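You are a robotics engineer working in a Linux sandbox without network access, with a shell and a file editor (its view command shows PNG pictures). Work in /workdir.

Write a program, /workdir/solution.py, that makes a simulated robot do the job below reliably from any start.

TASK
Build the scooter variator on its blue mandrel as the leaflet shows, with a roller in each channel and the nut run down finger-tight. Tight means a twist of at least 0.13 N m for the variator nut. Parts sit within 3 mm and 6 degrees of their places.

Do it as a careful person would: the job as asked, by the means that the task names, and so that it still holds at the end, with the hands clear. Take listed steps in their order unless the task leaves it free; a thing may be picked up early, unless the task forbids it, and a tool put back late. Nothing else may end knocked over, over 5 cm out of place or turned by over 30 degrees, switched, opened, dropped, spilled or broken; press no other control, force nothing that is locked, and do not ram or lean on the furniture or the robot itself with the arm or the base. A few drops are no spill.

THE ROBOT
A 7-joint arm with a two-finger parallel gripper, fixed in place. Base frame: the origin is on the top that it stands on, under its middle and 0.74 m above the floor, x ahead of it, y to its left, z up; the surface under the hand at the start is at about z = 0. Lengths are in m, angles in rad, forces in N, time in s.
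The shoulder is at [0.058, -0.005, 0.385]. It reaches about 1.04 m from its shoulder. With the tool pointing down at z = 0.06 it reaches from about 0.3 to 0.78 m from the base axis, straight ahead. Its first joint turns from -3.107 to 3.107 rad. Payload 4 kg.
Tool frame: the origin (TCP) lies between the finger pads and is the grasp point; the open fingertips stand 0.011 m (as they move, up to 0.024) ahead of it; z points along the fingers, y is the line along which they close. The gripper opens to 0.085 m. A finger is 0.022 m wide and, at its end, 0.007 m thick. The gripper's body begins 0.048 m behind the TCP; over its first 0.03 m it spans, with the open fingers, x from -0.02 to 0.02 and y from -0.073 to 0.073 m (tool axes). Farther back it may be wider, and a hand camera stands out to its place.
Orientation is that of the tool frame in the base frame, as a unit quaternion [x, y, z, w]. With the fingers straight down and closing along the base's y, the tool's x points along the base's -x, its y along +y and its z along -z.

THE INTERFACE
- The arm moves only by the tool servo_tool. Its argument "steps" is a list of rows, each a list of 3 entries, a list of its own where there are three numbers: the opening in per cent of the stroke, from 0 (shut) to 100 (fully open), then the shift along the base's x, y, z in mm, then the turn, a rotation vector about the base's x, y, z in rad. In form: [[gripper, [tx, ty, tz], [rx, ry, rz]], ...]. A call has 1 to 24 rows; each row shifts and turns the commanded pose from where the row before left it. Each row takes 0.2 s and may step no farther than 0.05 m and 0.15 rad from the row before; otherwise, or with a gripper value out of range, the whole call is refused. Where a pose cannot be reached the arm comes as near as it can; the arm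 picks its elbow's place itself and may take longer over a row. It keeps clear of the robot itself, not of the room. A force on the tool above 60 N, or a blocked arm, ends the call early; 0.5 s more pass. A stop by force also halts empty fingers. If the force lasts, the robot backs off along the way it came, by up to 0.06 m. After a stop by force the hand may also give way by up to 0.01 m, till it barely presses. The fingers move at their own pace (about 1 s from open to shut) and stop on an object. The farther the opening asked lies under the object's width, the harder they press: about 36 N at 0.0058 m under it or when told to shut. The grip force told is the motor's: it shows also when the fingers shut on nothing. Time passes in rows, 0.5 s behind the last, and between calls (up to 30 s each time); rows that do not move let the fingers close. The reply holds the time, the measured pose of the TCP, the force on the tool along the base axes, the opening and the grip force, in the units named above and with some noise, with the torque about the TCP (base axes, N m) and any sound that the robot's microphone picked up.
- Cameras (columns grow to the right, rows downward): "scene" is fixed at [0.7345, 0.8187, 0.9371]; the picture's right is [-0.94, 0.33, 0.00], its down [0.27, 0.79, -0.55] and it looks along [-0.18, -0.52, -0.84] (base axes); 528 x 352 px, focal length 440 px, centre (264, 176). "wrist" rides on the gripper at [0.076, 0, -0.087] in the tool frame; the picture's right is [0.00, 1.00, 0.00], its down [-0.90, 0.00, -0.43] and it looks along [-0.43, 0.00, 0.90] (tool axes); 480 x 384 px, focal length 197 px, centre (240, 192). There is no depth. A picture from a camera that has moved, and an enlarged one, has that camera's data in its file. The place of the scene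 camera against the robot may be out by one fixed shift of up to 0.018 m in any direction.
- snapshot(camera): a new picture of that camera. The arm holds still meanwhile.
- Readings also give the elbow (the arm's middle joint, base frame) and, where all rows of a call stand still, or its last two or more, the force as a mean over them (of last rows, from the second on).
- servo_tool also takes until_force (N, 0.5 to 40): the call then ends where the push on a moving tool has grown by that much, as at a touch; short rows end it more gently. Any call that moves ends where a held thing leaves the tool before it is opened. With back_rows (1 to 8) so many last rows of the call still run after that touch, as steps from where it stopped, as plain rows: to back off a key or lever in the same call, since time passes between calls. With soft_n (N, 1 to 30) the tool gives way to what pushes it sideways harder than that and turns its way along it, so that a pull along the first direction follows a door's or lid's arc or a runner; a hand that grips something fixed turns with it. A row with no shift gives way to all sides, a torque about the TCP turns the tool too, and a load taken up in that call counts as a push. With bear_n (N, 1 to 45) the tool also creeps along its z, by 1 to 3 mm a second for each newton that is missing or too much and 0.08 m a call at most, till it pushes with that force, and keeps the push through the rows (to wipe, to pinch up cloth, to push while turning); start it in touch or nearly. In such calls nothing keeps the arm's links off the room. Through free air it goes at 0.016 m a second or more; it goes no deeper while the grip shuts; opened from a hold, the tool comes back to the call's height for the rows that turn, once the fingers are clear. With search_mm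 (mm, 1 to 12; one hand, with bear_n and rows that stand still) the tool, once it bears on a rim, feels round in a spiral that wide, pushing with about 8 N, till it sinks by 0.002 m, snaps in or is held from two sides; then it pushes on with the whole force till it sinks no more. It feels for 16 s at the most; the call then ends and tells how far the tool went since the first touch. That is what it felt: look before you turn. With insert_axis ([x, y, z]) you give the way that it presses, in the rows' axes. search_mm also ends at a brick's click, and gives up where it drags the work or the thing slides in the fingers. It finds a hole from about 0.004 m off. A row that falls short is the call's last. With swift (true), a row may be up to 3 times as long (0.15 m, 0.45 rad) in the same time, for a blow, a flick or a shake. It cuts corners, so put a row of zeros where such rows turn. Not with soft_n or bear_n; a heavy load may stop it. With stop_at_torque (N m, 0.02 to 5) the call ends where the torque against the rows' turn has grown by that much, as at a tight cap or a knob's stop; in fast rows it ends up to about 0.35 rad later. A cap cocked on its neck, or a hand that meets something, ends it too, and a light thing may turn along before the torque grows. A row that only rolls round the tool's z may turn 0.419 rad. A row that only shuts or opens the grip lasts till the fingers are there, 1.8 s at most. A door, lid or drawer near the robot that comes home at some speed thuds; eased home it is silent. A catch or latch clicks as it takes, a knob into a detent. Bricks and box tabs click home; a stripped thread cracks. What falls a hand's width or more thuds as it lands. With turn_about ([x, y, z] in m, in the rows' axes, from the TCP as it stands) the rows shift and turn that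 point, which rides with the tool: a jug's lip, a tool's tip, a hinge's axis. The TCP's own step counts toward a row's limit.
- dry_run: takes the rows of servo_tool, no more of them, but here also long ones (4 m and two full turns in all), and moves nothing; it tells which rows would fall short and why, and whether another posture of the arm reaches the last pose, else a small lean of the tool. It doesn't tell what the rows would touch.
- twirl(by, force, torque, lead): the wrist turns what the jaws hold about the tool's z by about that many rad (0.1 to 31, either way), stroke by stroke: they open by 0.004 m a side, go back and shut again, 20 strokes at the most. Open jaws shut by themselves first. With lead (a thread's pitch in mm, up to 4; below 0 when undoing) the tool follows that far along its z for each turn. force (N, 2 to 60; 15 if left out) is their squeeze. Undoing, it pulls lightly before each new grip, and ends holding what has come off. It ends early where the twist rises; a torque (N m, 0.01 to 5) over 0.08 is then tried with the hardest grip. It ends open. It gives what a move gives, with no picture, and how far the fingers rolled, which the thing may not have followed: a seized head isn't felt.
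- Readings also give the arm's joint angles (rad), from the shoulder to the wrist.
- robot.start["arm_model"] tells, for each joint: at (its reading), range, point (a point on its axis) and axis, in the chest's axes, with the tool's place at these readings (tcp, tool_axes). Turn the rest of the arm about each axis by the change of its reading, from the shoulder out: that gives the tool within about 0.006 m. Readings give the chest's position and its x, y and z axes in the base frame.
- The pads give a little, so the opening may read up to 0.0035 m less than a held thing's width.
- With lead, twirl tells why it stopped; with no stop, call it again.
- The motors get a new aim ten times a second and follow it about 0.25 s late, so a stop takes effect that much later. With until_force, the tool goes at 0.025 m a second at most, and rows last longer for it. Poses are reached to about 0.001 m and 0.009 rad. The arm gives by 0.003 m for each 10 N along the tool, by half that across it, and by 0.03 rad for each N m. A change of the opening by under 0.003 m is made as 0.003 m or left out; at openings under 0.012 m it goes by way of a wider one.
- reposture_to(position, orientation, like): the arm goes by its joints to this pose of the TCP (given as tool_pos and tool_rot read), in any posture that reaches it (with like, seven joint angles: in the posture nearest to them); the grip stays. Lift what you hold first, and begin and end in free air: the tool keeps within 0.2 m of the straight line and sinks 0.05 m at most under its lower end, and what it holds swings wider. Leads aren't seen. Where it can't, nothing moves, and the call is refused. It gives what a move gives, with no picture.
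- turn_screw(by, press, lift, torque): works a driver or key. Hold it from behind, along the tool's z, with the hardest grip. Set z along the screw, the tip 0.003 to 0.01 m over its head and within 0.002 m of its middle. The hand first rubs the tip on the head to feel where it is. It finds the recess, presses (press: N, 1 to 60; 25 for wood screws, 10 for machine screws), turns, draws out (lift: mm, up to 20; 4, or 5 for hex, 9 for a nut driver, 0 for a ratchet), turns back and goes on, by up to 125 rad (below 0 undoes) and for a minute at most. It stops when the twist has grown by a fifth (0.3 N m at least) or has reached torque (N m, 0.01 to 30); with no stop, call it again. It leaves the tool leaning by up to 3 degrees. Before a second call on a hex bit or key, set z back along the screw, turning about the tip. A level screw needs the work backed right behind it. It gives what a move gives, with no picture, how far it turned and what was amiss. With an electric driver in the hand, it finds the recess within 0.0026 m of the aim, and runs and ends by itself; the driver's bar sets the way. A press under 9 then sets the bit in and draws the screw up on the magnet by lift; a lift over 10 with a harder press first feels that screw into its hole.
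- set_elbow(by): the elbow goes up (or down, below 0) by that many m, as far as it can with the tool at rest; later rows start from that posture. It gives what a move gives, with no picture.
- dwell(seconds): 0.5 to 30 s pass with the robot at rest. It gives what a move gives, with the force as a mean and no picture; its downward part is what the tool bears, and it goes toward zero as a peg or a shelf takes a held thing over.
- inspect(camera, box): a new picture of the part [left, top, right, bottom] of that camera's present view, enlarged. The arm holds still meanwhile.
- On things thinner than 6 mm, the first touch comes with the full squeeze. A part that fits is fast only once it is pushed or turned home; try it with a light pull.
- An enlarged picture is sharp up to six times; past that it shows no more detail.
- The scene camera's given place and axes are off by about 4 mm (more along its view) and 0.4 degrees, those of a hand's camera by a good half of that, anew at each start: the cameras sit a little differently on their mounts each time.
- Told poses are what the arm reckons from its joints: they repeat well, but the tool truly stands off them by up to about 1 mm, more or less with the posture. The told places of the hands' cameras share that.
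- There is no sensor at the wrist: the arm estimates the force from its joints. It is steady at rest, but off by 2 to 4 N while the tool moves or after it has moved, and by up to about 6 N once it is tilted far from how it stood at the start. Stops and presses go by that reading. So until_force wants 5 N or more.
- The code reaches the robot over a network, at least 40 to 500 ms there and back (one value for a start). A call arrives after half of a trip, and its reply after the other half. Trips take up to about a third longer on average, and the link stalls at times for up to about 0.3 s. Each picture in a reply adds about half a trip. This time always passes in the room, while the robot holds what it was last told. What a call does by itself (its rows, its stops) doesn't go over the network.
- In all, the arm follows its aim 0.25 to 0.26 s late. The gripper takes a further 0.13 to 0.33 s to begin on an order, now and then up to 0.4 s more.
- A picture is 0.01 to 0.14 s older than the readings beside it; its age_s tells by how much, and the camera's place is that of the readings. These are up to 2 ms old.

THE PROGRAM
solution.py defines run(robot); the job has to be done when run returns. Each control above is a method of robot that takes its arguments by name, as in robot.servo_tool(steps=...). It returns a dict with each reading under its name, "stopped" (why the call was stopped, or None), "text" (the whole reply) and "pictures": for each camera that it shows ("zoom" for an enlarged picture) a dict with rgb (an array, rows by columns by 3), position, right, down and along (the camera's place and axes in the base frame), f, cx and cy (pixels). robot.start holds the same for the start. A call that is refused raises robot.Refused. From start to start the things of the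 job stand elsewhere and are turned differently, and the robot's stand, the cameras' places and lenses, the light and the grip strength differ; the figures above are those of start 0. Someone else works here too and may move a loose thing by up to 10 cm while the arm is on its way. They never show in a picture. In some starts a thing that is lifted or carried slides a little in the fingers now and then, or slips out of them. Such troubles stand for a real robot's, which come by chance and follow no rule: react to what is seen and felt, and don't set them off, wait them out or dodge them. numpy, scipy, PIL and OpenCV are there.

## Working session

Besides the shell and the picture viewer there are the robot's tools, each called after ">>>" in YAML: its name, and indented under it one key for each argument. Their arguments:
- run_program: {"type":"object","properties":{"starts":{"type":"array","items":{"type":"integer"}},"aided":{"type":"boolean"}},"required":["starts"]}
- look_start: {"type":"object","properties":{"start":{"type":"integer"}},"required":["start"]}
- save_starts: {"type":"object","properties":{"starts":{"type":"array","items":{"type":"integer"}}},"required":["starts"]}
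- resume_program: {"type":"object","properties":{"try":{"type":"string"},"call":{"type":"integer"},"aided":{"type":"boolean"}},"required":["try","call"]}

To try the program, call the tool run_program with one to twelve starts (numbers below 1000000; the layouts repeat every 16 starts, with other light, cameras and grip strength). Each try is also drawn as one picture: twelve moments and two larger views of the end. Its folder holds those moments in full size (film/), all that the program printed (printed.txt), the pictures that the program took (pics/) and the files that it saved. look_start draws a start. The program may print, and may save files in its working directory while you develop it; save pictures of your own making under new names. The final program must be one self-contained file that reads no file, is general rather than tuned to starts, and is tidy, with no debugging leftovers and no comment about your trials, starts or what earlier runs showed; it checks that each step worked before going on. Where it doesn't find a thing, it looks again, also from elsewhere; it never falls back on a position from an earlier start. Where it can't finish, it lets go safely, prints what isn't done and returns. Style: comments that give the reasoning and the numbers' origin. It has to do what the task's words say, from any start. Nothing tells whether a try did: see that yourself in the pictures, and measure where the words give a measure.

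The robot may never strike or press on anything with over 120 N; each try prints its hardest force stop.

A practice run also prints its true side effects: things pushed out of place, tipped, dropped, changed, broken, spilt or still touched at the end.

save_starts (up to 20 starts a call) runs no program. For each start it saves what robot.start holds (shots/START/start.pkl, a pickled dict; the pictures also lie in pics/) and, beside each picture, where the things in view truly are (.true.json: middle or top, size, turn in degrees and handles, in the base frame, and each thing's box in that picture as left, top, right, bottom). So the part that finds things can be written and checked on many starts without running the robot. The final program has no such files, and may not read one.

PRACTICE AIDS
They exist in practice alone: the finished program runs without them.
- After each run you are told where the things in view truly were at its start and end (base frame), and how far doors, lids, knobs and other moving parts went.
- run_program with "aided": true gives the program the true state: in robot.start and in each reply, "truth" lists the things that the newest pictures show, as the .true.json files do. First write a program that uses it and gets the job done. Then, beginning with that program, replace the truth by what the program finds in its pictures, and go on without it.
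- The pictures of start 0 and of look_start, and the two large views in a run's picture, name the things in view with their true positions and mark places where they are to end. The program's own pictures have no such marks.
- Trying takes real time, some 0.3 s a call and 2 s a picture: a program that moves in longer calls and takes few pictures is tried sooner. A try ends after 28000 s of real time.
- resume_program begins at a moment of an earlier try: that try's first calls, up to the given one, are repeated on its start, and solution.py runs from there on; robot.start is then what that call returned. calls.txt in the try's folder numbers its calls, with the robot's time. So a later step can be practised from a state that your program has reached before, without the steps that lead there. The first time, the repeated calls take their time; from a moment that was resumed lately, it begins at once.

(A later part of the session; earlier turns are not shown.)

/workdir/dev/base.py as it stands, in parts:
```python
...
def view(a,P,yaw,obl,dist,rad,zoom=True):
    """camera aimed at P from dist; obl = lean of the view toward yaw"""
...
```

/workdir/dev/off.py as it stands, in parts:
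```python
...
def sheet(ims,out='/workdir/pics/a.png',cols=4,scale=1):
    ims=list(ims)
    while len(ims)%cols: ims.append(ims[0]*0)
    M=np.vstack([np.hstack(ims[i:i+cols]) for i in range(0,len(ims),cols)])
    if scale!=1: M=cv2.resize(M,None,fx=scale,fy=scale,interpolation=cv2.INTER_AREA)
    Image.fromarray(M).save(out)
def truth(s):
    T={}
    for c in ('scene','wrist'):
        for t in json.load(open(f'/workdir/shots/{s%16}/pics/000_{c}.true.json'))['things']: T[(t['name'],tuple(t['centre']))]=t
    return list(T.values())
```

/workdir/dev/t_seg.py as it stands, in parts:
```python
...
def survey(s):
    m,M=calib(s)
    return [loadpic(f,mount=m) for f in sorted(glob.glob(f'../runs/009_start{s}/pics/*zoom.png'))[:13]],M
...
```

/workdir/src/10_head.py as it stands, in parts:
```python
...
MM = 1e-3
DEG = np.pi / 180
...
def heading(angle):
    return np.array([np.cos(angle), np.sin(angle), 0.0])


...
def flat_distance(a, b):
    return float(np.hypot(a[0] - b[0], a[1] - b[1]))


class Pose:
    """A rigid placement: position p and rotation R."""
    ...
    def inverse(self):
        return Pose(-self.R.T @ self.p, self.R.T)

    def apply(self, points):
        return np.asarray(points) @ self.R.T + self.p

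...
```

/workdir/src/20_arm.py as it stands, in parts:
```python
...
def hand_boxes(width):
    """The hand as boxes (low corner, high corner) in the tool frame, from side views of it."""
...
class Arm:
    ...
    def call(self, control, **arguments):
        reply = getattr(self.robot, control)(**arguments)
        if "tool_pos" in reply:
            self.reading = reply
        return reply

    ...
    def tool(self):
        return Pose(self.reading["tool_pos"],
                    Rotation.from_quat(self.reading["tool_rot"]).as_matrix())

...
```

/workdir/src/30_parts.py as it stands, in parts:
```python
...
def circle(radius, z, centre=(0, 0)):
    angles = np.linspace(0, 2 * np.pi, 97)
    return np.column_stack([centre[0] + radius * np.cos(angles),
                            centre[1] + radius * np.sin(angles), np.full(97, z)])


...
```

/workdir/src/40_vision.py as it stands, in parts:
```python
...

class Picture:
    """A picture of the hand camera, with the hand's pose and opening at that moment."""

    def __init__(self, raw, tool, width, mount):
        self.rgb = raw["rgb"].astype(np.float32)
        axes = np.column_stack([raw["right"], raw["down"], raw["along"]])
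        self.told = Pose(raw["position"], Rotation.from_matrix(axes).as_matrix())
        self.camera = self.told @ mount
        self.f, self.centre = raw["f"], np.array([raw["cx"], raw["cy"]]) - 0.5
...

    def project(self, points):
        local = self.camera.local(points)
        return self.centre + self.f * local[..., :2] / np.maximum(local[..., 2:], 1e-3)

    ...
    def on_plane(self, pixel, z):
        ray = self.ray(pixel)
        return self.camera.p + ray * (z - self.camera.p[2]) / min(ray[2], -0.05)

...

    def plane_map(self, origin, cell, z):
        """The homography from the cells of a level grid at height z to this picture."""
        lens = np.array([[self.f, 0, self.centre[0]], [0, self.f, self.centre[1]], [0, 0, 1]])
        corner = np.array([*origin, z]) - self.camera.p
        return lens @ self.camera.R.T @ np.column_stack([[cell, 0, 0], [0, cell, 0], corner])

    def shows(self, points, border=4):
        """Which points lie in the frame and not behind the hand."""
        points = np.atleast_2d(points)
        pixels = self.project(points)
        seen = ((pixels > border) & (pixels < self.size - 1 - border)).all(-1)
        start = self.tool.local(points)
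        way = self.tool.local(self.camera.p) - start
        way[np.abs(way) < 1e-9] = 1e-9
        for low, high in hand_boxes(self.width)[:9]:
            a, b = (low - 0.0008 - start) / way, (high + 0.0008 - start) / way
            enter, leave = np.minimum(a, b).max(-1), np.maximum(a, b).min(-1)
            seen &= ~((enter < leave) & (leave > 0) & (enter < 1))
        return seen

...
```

```bash
cd /workdir; python - <<'E'
p='src/40_vision.py'; s=open(p).read()
old=s[s.index('class Picture:'):s.index('    def project(')]
new='''def told_camera(raw):
    axes = np.column_stack([raw["right"], raw["down"], raw["along"]])
    return Pose(raw["position"], Rotation.from_matrix(axes).as_matrix())


class Picture:
    """A picture of the hand camera, with the hand's pose and opening at that moment."""

    def __init__(self, raw, tool, width, mount):
        self.rgb = raw["rgb"].astype(np.float32)
        self.told = told_camera(raw)
        self.camera = self.told @ mount
        self.f, self.centre = raw["f"], np.array([raw["cx"], raw["cy"]]) - 0.5
        self.size = np.array(self.rgb.shape[1::-1])
        self.tool, self.width = tool, width

'''
s=s.replace(old,new)
old=s[s.index('    def plane_map('):s.index('    def shows(')]
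new='''    def on_grid(self, image, origin, cell, cells, z):
        """An image of this picture's size, laid on a level grid at height z; 0 outside the view."""
        lens = np.array([[self.f, 0, self.centre[0]], [0, self.f, self.centre[1]], [0, 0, 1]])
        corner = np.array([*origin, z]) - self.camera.p
        H = lens @ self.camera.R.T @ np.column_stack([[cell, 0, 0], [0, cell, 0], corner])
        laid = cv2.warpPerspective(image.astype(np.float32), H, (cells, cells),
                                   flags=cv2.INTER_LINEAR | cv2.WARP_INVERSE_MAP)
        index = np.arange(cells)
        laid[H[2, 0] * index + H[2, 1] * index[:, None] + H[2, 2] < 0.01] = 0    # behind the lens
        return laid

    def silhouette(self, bodies):
        """The pixels covered by these convex bodies, each given by points on it."""
        mask = np.zeros(self.rgb.shape[:2], np.uint8)
        for points in bodies:
            if self.camera.local(points)[:, 2].min() > 0.005:
                cv2.fillConvexPoly(mask, cv2.convexHull(np.round(self.project(points)).astype(np.int32)), 1)
        return mask > 0

'''
s=s.replace(old,new)
s+='''

class Eye:
    """The hand camera."""

    def __init__(self, arm):
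        self.arm, self.raw = arm, arm.reading["pictures"]["wrist"]
        self.told = arm.tool.inverse() @ told_camera(self.raw)
        self.mount = Pose(np.zeros(3))

    def take(self, box):
        raw = self.arm.call("inspect", camera="wrist", box=box)["pictures"]["zoom"]
        return Picture(raw, told_camera(raw) @ self.told.inverse(), self.arm.width, self.mount)

    def wide(self):
        """The part of the view that the open fingers leave free."""
        return self.take([105, 0, 375, 216])

    def close(self, point, radius):
        """An enlarged picture of what lies within radius of the point."""
        local = (self.arm.tool @ self.told @ self.mount).local(point)
        centre = np.array([self.raw["cx"], self.raw["cy"]])
        # Boxes keep the frame's 5 : 4; one of 80 x 64 pixels is the sharpest there is.
        half = np.clip(np.ceil(self.raw["f"] * radius / local[2] / 4), 8, 48) * np.array([5, 4])
        pixel = np.round(centre + self.raw["f"] * local[:2] / local[2])
        pixel = np.clip(pixel, half, np.array(self.raw["rgb"].shape[1::-1]) - half)
        return self.take([int(side) for side in (*(pixel - half), *(pixel + half))])
'''
open(p,'w').write(s)
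E
cat > src/50_bench.py <<'E'


# ---------------------------------------------------------------------------------------------
# The bench: what lies where, and where there is room for the hand
# ---------------------------------------------------------------------------------------------

# How a part looks from above: the radius of the largest circle in its patch of colour (mm), its
# chroma less the bench's, its log lightness less the bench's, and the patch's height (mm).
LOOKS = {DOG: (21.6, -0.20, 0.26, -0.21, 8), FINNED: (58.1, -0.21, 0.24, 0.40, 10),
         SHIM: (14.7, 0.12, -0.28, 0.27, 15), BOSS: (13.2, -0.19, 0.20, 0.25, 25),
         SLIDING: (60.2, -0.20, 0.24, 0.07, 23), ROLLER: (10.5, -0.05, -0.55, 0.34, 11),
         RAMP: (41.0, -0.05, -0.32, 0.31, 5), GUIDE: (7.5, 0.50, 0.16, 0.13, 11),
         COLLAR: (12.6, -0.55, 0.54, 0.08, 10), WASHER: (14.6, -0.21, 0.20, 0.55, 15),
         NUT: (11.7, -0.04, -0.31, 0.07, 8)}
BENCH_CHROMA = np.array([0.22, -0.21])   # the brown top in neutral light; measured anew in a run
WALL = 0.34                              # the leaflets' stands are about 0.3 m high


def misfit(part, features):
    """How unlike the part a patch is, in squared spreads."""
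    expected = np.array(LOOKS[part][:4])
    return float((((features - expected) / [1.2 + 0.05 * expected[0], 0.09, 0.1, 0.2]) ** 2).sum())


def box_corners(low, high):
    return np.array(list(itertools.product(*zip(low, high))))


def drum(centre, radius, height):
    """Points round an upright cylinder that stands on the bench."""
    return np.array([[*(centre + radius * heading(k * np.pi / 8))[:2], z]
                     for k in range(16) for z in (0, height)])


class Sighting:
    """A patch of colour on the bench that may be a part, averaged over the pictures that show it."""

    def __init__(self, p, features, weight):
        self.p, self.features, self.weight = p, features, weight
        self.setbacks = 0

    @property
    def kind(self):
        return min(LOOKS, key=lambda part: misfit(part, self.features))

    @property
    def height(self):
        return self.kind.height + (0.014 if self.kind in (SHIM, WASHER) else 0.005)

    def merge(self, other):
        self.weight += other.weight
        self.p = self.p + (other.p - self.p) * other.weight / self.weight
        self.features = self.features + (other.features - self.features) * other.weight / self.weight


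class Bench:
    """Sightings of loose things, and a height map of everything else."""

    ORIGIN, CELL, CELLS = np.array([-0.7, -0.8]), 0.004, 480
    LEVELS = np.r_[0, 0.008, 0.017, np.arange(0.03, 0.155, 0.015), 0.2, 0.25, 0.3, WALL]

    def __init__(self):
        self.chroma = BENCH_CHROMA
        self.sightings = []
        self.gaps = None

    def learn_colour(self, pictures):
        chroma = np.vstack([picture.chroma[::4, ::4].reshape(-1, 2) for picture in pictures])
        for radius in (0.2, 0.12, 0.08):
            self.chroma = np.median(chroma[np.linalg.norm(chroma - self.chroma, axis=1) < radius], 0)

    @staticmethod
    def hues(colour):
        """Masks by chroma against the bench. Bare takes in shadows and the wooden racks."""
        red, blue = colour[..., 0], colour[..., 1]
        cool = (blue - red) / np.sqrt(2)
        bare = (np.hypot(red, blue) < 0.17) & (cool < 0.12)
        return bare, {"blue": (cool > 0.5) & (blue > 0.25), "red": (red > 0.25) & (blue > -0.1),
                      "yellow": (blue < -0.19) & (red > -0.3),
                      "grey": (cool > 0.13) & (cool < 0.5) & (blue > 0.45 * cool)}

    def sight(self, picture, known=()):
        """Brings the sightings up to date. known are bodies that aren't loose parts."""
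        cell, cells, z = 0.0015, 600, 0.012
        origin = picture.camera.p[:2] - cell * cells / 2
        hand = [picture.tool.apply(box_corners(*box)) for box in hand_boxes(picture.width)[:8]]
        layers = np.dstack([picture.chroma - self.chroma, np.log(picture.smooth.mean(2) + 4),
                            ~picture.silhouette([*hand, *known])])
        grid = picture.on_grid(layers, origin, cell, cells, z)
        framed, shown = grid[..., 2] > 1.4, grid[..., 3] > 0.99
        bare, hues = self.hues(grid)
        rows, columns = np.indices(bare.shape)

        def surroundings(centre, radius):
            u, v = np.round(centre).astype(int)
            reach = int(1.2 * radius + 9)
            window = np.s_[max(v - reach, 0):max(v + reach, 0), max(u - reach, 0):max(u + reach, 0)]
            return window, np.hypot(columns[window] - u, rows[window] - v)

        for old in self.sightings[:]:
            radius = old.features[0] * MM / cell
            at = picture.on_plane(picture.project(old.p), z)[:2]
            window, distance = surroundings((at - origin) / cell, radius)
            inside = distance < radius
            if inside.sum() > 2.5 * radius ** 2 and (bare & shown)[window][inside].mean() > 0.85:
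                self.sightings.remove(old)
        taken = []
        for mask in hues.values():
            for centre, radius in inscribed_circles(mask & shown, cell):
                window, distance = surroundings(centre, radius)
                inside = (distance < radius - 0.5) & mask[window]
                ring = (np.abs(distance - 1.15 * radius - 5) < 2) & shown[window]
                # A part has bare bench round it, unlike the leaflet's drawings.
                if (inside.sum() < 5 or not framed[window][distance < radius + 2].all()
                        or (ring & bare[window]).sum() <= 0.4 * max(ring.sum(), 40)
                        or any(np.linalg.norm(centre - c) < r + 0.5 * radius for c, r in taken)):
                    continue
                features = np.r_[radius * cell / MM, np.median(grid[window][inside][:, :3], 0)]
                features[3] -= np.median(grid[window][ring & bare[window]][:, 2])
                new = Sighting(np.r_[origin + centre * cell, z], features, 0.0)
                if misfit(new.kind, features) < 16:
                    taken.append((centre, radius))
                    new.p = picture.on_plane(picture.project(new.p), LOOKS[new.kind][4] * MM)
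                    way = picture.camera.p - new.p
                    new.weight = (way[2] / np.linalg.norm(way) ** 2) ** 4    # near and steep is best
                    self.add(new)

    def add(self, new):
        for old in self.sightings:
            if (flat_distance(old.p, new.p) < 0.008 + 0.4 * new.features[0] * MM
                    and np.linalg.norm(old.features[1:3] - new.features[1:3]) < 0.3):
                return old.merge(new)
        self.sightings.append(new)

    def forget(self, point, radius):
        self.sightings = [old for old in self.sightings if flat_distance(old.p, point) > radius]

    def candidates(self, part):
        """The sightings that may be this part, likeliest first."""
        def doubt(sighting):
            own = misfit(part, sighting.features)
            return 2 * own - misfit(sighting.kind, sighting.features) + 2 * sighting.setbacks

        return sorted((s for s in self.sightings if misfit(part, s.features) < 16), key=doubt)

    def chart(self, pictures, known):
        """Wherever a picture shows bare bench, the line of sight is free. So each cell is as high
        as the lowest level that such a line crosses, and a cell that none crosses is a wall."""
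        grid = self.ORIGIN, self.CELL, self.CELLS
        heights = np.full((self.CELLS,) * 2, WALL)
        votes = np.zeros((3, *heights.shape))
        loose = [drum(s.p, s.kind.radius + 0.005, s.height) for s in self.sightings]
        for picture in pictures:
            colour = cv2.GaussianBlur(picture.chroma, (0, 0), 0.8) - self.chroma
            accounted = picture.silhouette([*known, *loose])
            labels = ndimage.label(self.hues(colour)[0] | accounted)[0]
            # Small brown patches are drawings on the leaflets.
            free = (labels > 0) & (np.bincount(labels.ravel())[labels] > 3000)
            free = ndimage.binary_erosion(free, border_value=1)
            for level in self.LEVELS[self.LEVELS < 0.16]:
                crossed = picture.on_grid(free, *grid, level) > 0.9
                heights[crossed] = np.minimum(heights[crossed], level)
            # Racks are nearly the bench's colour, and what lies on them can be seen past.
            wood = (colour[..., 1] < -0.07) & (colour[..., 0] < 0.06) & ~accounted
            for vote, mask, level in zip(votes, (free | True, wood, ~free), (0.01, 0.005, 0.014)):
                vote += picture.on_grid(mask, *grid, level)
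        for vote, height in zip(votes[1:], self.LEVELS[1:]):
            heights = np.maximum(heights, height * (vote > 0.6 * votes[0] + 0.1))
        # Most walls are leaflets, which lean back by 20 degrees, or just the bench's edge.
        leaning = np.minimum(heights, np.maximum(self.spacing(heights > 0.02) / np.tan(20 * DEG), 0.017))
        self.heights = heights  # dbg
        self.gaps = [np.array([self.spacing(chart <= level) for level in self.LEVELS])
                     for chart in (heights, leaning)]

    def spacing(self, mask):
        """For each cell, the distance to the nearest one outside the mask."""
        steps = cv2.distanceTransform(mask.astype(np.uint8), cv2.DIST_L2, 5)
        return np.clip((steps - 0.5) * self.CELL, 0, 1)

    def gap(self, points, leaning=False):
        """The least level distance from the points to anything on the map."""
        column, row = np.clip(np.round((points[:, :2] - self.ORIGIN) / self.CELL).astype(int),
                              0, self.CELLS - 1).T
        level = np.maximum(np.searchsorted(self.LEVELS, points[:, 2]) - 1, 0)
        return float(self.gaps[leaning][level, row, column].min())


def inscribed_circles(mask, cell):
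    """Centres and radii (in cells) of the locally largest circles in the mask, largest first.
    They tell touching things apart. Bores, up to 800 mm^2, are filled in first."""
    holes = ndimage.label(~mask)[0]
    filled = mask | (np.bincount(holes.ravel())[holes] * cell ** 2 < 8e-4)
    depth = cv2.distanceTransform(filled.astype(np.uint8), cv2.DIST_L2, 5)
    smooth = cv2.GaussianBlur(depth, (0, 0), 1.5)
    peaks = (smooth >= cv2.dilate(smooth, np.ones((5, 5)))) & (depth * cell > 0.005)
    peaks &= depth * cell < 0.07
    return [(np.array([u, v]), float(depth[v, u]))
            for v, u in sorted(np.argwhere(peaks), key=lambda at: -smooth[tuple(at)])]
E
cat > dev/t_bench.py <<'E'
from t_seg import *
ims=[]
for s in (0,2,3,4,5,6,7,8):
    P,M=survey(s); T=truth(s); t0=time.time()
    B=Bench(); B.learn_colour(P)
    known=[M.apply(box_corners((-.064,-.047,0),(.064,.047,.012))),drum(M.p,0.011,0.15)]
    for p in P: B.sight(p,known)
    B.chart(P,known)
    out=[]
    for part in LOOKS:
        c=B.candidates(part); n={ROLLER:6,GUIDE:3}.get(part,1)
        def lab(x):
            t=min(T,key=lambda t:flat_distance(t['centre'],x.p)); d=flat_distance(t['centre'],x.p)
            return ('%s%.0f'%(t['name'].split()[-1][:3],d*1e3) if d<.02 else '?')+'/%.0f'%misfit(part,x.features)
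        out.append(part.name.split()[-1]+':'+','.join(lab(x) for x in c[:n])+'|'+','.join(lab(x) for x in c[n:n+1]))
    print(s,round(time.time()-t0,1),len(B.sightings),' '.join(out))
    im=cv2.applyColorMap((np.sqrt(B.heights/WALL)*255).astype(np.uint8),cv2.COLORMAP_JET)[...,::-1].copy()
    im=cv2.resize(im,None,fx=2,fy=2,interpolation=cv2.INTER_NEAREST)
    for x in B.sightings: cv2.circle(im,tuple(np.round((x.p[:2]-B.ORIGIN)/B.CELL*2).astype(int).tolist()),int(x.kind.radius/B.CELL*2),(255,255,255),1)
    u=np.round((M.p[:2]-B.ORIGIN)/B.CELL*2).astype(int)
    ims.append(im[::-1][60:760,250:880])
sheet([ims[i] for i in (0,3,5,6)],cols=2)
E
cd dev && python t_bench.py
```

```text
0 1.1 34 dog:dog1/0|?/5 face:fac2/0|fac11/1 shim:shi2/1|?/7 boss:bos1/0|?/3 face:fac11/1|?/3 roller:wei1/3,wei3/3,wei2/3,wei0/3,wei2/4,wei2/6|?/9 plate:pla3/1| guide:gui1/1,gui1/1,gui2/1| collar:col1/2|?/5 washer:?/0|bos1/3 nut:?/1|wei2/4
2 1.0 32 dog:dog1/0|?/12 face:fac1/0|?/0 shim:shi0/0|?/6 boss:bos2/0|?/2 face:fac1/1|?/3 roller:wei1/0,wei1/0,wei1/0,wei1/1,wei1/1,wei1/1|?/6 plate:pla1/0|?/15 guide:gui2/0,gui2/0,gui1/0| collar:col1/1|?/5 washer:?/1|bos2/1 nut:?/0|?/6
3 1.0 33 dog:dog2/0| face:fac2/0|?/1 shim:shi2/0|?/8 boss:bos4/0|?/3 face:fac3/0|fac2/3 roller:wei2/0,wei2/0,wei3/0,wei2/0,wei1/0,wei1/0|?/9 plate:pla6/0| guide:gui2/0,gui3/0,gui5/1| collar:col2/1|?/5 washer:?/0|bos4/4 nut:?/0|shi2/5
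4 1.0 45 dog:dog1/0|?/5 face:fac1/0|?/1 shim:shi2/0|wei0/10 boss:bos5/0|?/2 face:fac2/0|fac1/3 roller:wei1/0,wei1/1,wei1/1,wei0/1,wei1/2,wei3/2|?/11 plate:pla0/0| guide:gui2/0,gui1/0,gui1/0| collar:col1/1|?/6 washer:?/0|?/2 nut:?/2|wei1/5
5 1.0 29 dog:dog0/0| face:fac1/0|?/1 shim:shi0/0|?/7 boss:bos1/0|?/3 face:fac1/0|fac1/3 roller:wei1/0,wei0/0,wei1/2,wei1/2,wei0/3,wei1/3|?/8 plate:pla2/0| guide:gui1/0,gui2/0,gui1/0| collar:col1/0|?/5 washer:?/0|bos1/3 nut:?/0|shi0/7
6 1.0 27 dog:dog1/0|?/13 face:fac0/0|?/1 shim:shi1/0|?/7 boss:bos2/0|?/3 face:fac1/0|fac0/2 roller:wei1/0,wei2/0,wei1/0,wei1/1,wei1/1,wei0/2|?/6 plate:pla4/0| guide:gui1/0,gui2/1,gui0/1| collar:col1/0|?/10 washer:?/0|bos2/2 nut:?/0|wei1/9
7 0.9 32 dog:dog2/0|?/11 face:fac1/0|?/1 shim:shi1/0|?/6 boss:bos4/0|?/1 face:fac3/0|fac1/2 roller:wei3/0,wei3/1,wei3/1,wei1/2,wei2/2,wei2/3|?/7 plate:pla1/0| guide:gui3/0,gui3/1,gui2/1|gui10/1 collar:col2/1|?/9 washer:?/0|bos4/2 nut:?/0|shi1/8
8 0.9 33 dog:dog3/1|?/5 face:fac1/0|?/1 shim:?/10|?/14 boss:bos4/0|?/1 face:fac2/1|fac1/3 roller:wei1/1,wei2/1,wei2/2,wei2/3,wei2/3,wei2/3|?/10 plate:pla11/3| guide:gui2/1,gui3/2,gui1/2| collar:col1/2|?/8 washer:?/0|?/3 nut:?/0|wei2/5
```

View /workdir/pics/a.png

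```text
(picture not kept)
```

```bash
cd /workdir
cd dev; cat > t_x.py <<'E'
from t_seg import *
ims=[]
for s,idx in ((8,(1,2,3,6)),(0,(8,9,10,11)),(6,(8,9,0,4))):
    P,M=survey(s); B=Bench(); B.learn_colour(P)
    for i in idx:
        p=P[i]; c=cv2.GaussianBlur(p.chroma,(0,0),0.8)-B.chroma; cool=(c[...,1]-c[...,0])/2**.5
        im=p.rgb.astype(np.uint8).copy()
        if s!=8:
            im[(cool>0.04)&(cool<0.08)]=(0,255,0); im[(cool>=0.08)&(cool<0.12)]=(0,255,255);im[(cool>=0.12)&(cool<0.16)]=(0,0,255)
        ims.append(im)
sheet(ims,cols=4,scale=0.8)
P,M=survey(8); B=Bench(); B.learn_colour(P)
t=[t for t in truth(8) if 'shim' in t['name']]; print(t)
for p in P:
    if t and p.shows(np.array(t[0]['centre'])).all():
        pts=np.array(t[0]['centre'])+0.0117*np.array([heading(a) for a in np.arange(12)*.52]); u=np.clip(np.round(p.project(pts)).astype(int),0,[479,383])
        print(np.median(p.chroma[u[:,1],u[:,0]]-B.chroma,0),np.median(p.rgb[u[:,1],u[:,0]],0))
E
python t_x.py
```

```text
[{'name': 'copper shim', 'centre': [0.136, 0.378, 0.015], 'size': [0.03, 0.03, 0.002], 'yaw': -116.0, 'tilt': 0, 'foot_top_z': [0.014, 0.016], 'box': [209, 102, 225, 119]}]
[ 0.163  -0.2918] [221.5 144.5  83.5]
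[ 0.0417 -0.2062] [255.  189.5 123. ]
[-0.2445  0.0375] [255. 255. 214.]
[-0.1184 -0.1074] [255.  224.  161.5]
[-0.0918 -0.1096] [255. 221. 160.]
[-0.2091 -0.0943] [255. 248. 182.]
[ 0.1251 -0.3359] [252.  171.5  95.5]
```

View /workdir/pics/a.png

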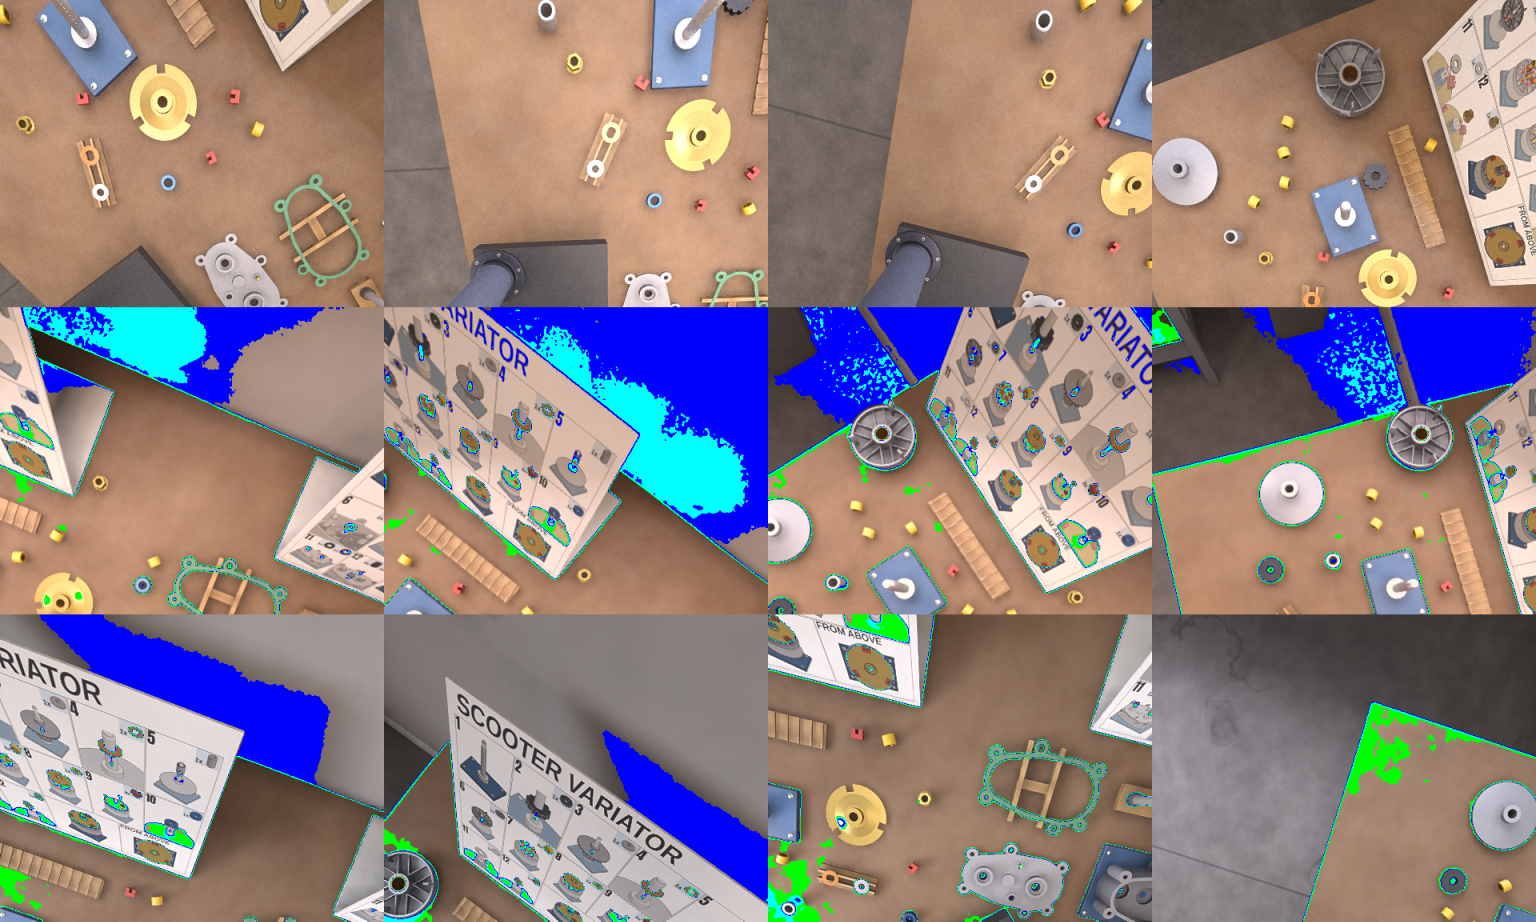

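```bash
cd /workdir; python - <<'E'
p='src/50_bench.py'; s=open(p).read()
old=s[s.index('        layers = np.dstack([picture.chroma - self.chroma'):s.index('    def add(self, new)')]
new='''        layers = np.dstack([picture.chroma - self.chroma, np.log(picture.smooth.mean(2) + 4),
                            ~picture.silhouette([*hand, *known]), picture.smooth.max(2) > 245])
        grid = picture.on_grid(layers, origin, cell, cells, z)
        framed, shown, glare = grid[..., 2] > 1.4, grid[..., 3] > 0.99, grid[..., 4] > 0.5
        bare, hues = self.hues(grid)
        rows, columns = np.indices(bare.shape)

        def surroundings(centre, radius):
            u, v = np.round(centre).astype(int)
            reach = int(1.4 * radius + 12)
            window = np.s_[max(v - reach, 0):max(v + reach, 0), max(u - reach, 0):max(u + reach, 0)]
            return window, np.hypot(columns[window] - u, rows[window] - v)

        empty = bare & shown & ~glare        # glare can bleach metal to the bench's hue
        for old in self.sightings[:]:
            radius = old.features[0] * MM / cell
            at = picture.on_plane(picture.project(old.p), z)[:2]
            window, distance = surroundings((at - origin) / cell, radius)
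            inside = distance < radius
            if inside.sum() > 2.5 * radius ** 2 and empty[window][inside].mean() > 0.85:
                self.sightings.remove(old)
        taken = []
        for mask in hues.values():
            for centre, radius in inscribed_circles(mask & shown, cell):
                window, distance = surroundings(centre, radius)
                inside = (distance < radius - 0.5) & mask[window]
                # The ramp plate's rim lies 13 mm outside the circle between its notches.
                rim = radius + (9 if radius * cell > 0.03 and mask is hues["yellow"] else 1)
                ring = (np.abs(distance - rim - 5) < 2) & shown[window]
                bench, other = ring & bare[window], ring & (mask | hues["grey"])[window]
                # A part has bare bench round it, unlike a leaflet's corner or its drawings.
                if (inside.sum() < 5 or not framed[window][distance < radius + 2].all()
                        or bench.sum() < max(0.35 * ring.sum(), 20, 2 * other.sum())
                        or any(np.linalg.norm(centre - c) < r + 0.5 * radius for c, r in taken)):
                    continue
                features = np.r_[radius * cell / MM, np.median(grid[window][inside][:, :3], 0)]
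                features[3] -= np.median(grid[window][bench][:, 2])
                new = Sighting(np.r_[origin + centre * cell, z], features, 0.0)
                if misfit(new.kind, features) < 16:
                    taken.append((centre, radius))
                    new.p = picture.on_plane(picture.project(new.p), LOOKS[new.kind][4] * MM)
                    way = picture.camera.p - new.p
                    # Near and steep views without glare count most.
                    new.weight = (way[2] / (way @ way)) ** 4 * (1.1 - glare[window][inside].mean())
                    new.alone = bench.sum() / ring.sum()
                    self.add(new)

'''
s=s.replace(old,new)
s=s.replace('''        self.setbacks = 0
''','''        self.alone = 1.0        # the share of bare bench round it
        self.setbacks = 0
''')
s=s.replace('''        self.weight += other.weight
''','''        self.weight += other.weight
        self.alone = max(self.alone, other.alone)
''')
s=s.replace('''            return 2 * own - misfit(sighting.kind, sighting.features) + 2 * sighting.setbacks''','''            return (2 * own - misfit(sighting.kind, sighting.features) + 10 * (1 - sighting.alone)
                    + 2 * sighting.setbacks)''')
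s=s.replace('''    def hues(colour):''','''    def hues(colour, coolest=0.12):''').replace("(cool < 0.12)","(cool < coolest)")
s=s.replace("labels = ndimage.label(self.hues(colour)[0] | accounted)[0]","labels = ndimage.label(self.hues(colour, 0.07)[0] | accounted)[0]")
open(p,'w').write(s)
E
cd dev && sed -i "s|'/%.0f'%misfit(part,x.features)|'/%.0f/%.1f'%(misfit(part,x.features),x.alone)|" t_bench.py && python t_bench.py
```

```text
0 1.1 27 dog:dog1/0/1.0|?/5/0.7 face:fac2/0/1.0|fac11/0/0.9 shim:shi2/1/1.0|?/7/1.0 boss:bos1/0/1.0|?/2/1.0 face:fac11/3/0.9|fac2/4/1.0 roller:wei1/2/1.0,wei3/3/1.0,wei2/3/1.0,wei0/3/1.0,wei1/4/1.0,wei2/6/1.0|?/9/1.0 plate:pla3/1/1.0| guide:gui1/1/1.0,gui1/1/1.0,gui2/1/1.0| collar:col1/2/1.0| washer:?/0/1.0|bos1/3/1.0 nut:?/1/1.0|wei1/4/1.0
2 1.0 21 dog:dog1/0/1.0| face:fac1/0/1.0|fac1/6/1.0 shim:shi0/0/1.0|?/6/1.0 boss:bos2/0/1.0|?/2/0.9 face:fac1/1/1.0|fac1/4/1.0 roller:wei1/0/1.0,wei1/0/1.0,wei1/0/1.0,wei1/1/1.0,wei1/1/1.0,wei1/1/1.0|?/8/1.0 plate:pla1/0/1.0| guide:gui2/0/1.0,gui2/0/1.0,gui1/0/1.0| collar:col1/1/1.0| washer:?/0/1.0|bos2/1/1.0 nut:?/0/1.0|wei1/6/1.0
3 0.9 26 dog:dog2/0/1.0| face:fac2/0/1.0|fac3/1/1.0 shim:shi3/1/1.0|?/7/1.0 boss:bos4/0/1.0|?/3/1.0 face:fac3/1/1.0|fac2/4/1.0 roller:wei2/0/1.0,wei2/0/1.0,wei3/0/1.0,wei2/0/1.0,wei1/0/1.0,wei1/0/1.0|?/9/1.0 plate:pla5/0/1.0| guide:gui2/0/1.0,gui3/0/1.0,gui5/1/1.0| collar:col2/1/1.0| washer:?/0/1.0|bos4/4/1.0 nut:?/0/1.0|shi3/4/1.0
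4 0.9 27 dog:dog1/0/1.0| face:fac1/0/1.0|fac2/1/1.0 shim:shi2/0/1.0|wei0/10/1.0 boss:bos5/0/1.0|?/2/0.9 face:fac2/1/1.0|fac1/4/1.0 roller:wei1/0/1.0,wei1/1/1.0,wei1/1/1.0,wei0/1/1.0,wei1/1/1.0,wei3/2/1.0|?/11/1.0 plate:pla1/0/1.0| guide:gui2/0/1.0,gui1/0/1.0,gui1/0/1.0| collar:col1/1/1.0| washer:?/0/1.0|bos5/2/1.0 nut:?/2/1.0|wei1/5/1.0
5 0.9 22 dog:dog0/0/1.0| face:fac1/0/1.0|fac1/4/1.0 shim:shi0/0/1.0|?/7/1.0 boss:bos1/0/1.0|?/4/0.9 face:fac1/0/1.0|fac1/5/1.0 roller:wei1/0/1.0,wei0/0/1.0,wei1/2/1.0,wei1/2/1.0,wei0/3/1.0,wei1/3/1.0|?/8/1.0 plate:pla2/0/1.0| guide:gui1/0/1.0,gui2/0/1.0,gui1/0/1.0| collar:col1/0/1.0| washer:?/0/1.0|bos1/3/1.0 nut:?/0/1.0|shi0/7/1.0
6 0.9 21 dog:dog1/0/1.0| face:fac0/0/1.0|fac1/2/1.0 shim:shi1/0/1.0|?/7/1.0 boss:bos2/0/1.0|?/3/0.9 face:fac1/0/1.0|fac0/3/1.0 roller:wei1/0/1.0,wei1/0/1.0,wei1/0/1.0,wei1/1/1.0,wei1/1/1.0,wei0/2/1.0|?/6/1.0 plate:pla1/0/1.0| guide:gui1/0/1.0,gui2/1/1.0,gui0/1/1.0| collar:col1/0/1.0| washer:?/0/1.0|bos2/2/1.0 nut:?/0/1.0|wei1/9/1.0
7 0.9 21 dog:dog2/0/1.0| face:fac1/0/1.0|fac3/3/1.0 shim:shi1/0/1.0|?/6/1.0 boss:bos4/0/1.0|?/1/0.7 face:fac3/0/1.0|fac1/3/1.0 roller:wei3/0/1.0,wei3/1/1.0,wei3/1/1.0,wei1/2/1.0,wei2/2/1.0,wei2/3/1.0|?/7/1.0 plate:pla1/1/1.0| guide:gui3/0/1.0,gui3/1/1.0,gui2/1/1.0|gui10/1/0.9 collar:col2/1/1.0| washer:?/0/1.0|bos4/2/1.0 nut:?/0/1.0|shi1/8/1.0
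8 0.9 21 dog:dog3/1/1.0| face:fac1/0/1.0|fac2/3/1.0 shim:shi3/3/0.9|?/9/1.0 boss:bos4/0/1.0|?/2/1.0 face:fac2/1/1.0|fac1/4/1.0 roller:wei1/1/1.0,wei2/2/1.0,wei2/2/1.0,wei2/3/1.0,wei2/3/1.0,wei2/3/1.0|?/10/1.0 plate:pla1/1/1.0| guide:gui2/1/1.0,gui1/1/1.0,gui3/1/1.0| collar:col1/2/1.0| washer:?/0/1.0|bos4/3/1.0 nut:?/0/1.0|wei2/5/1.0
```

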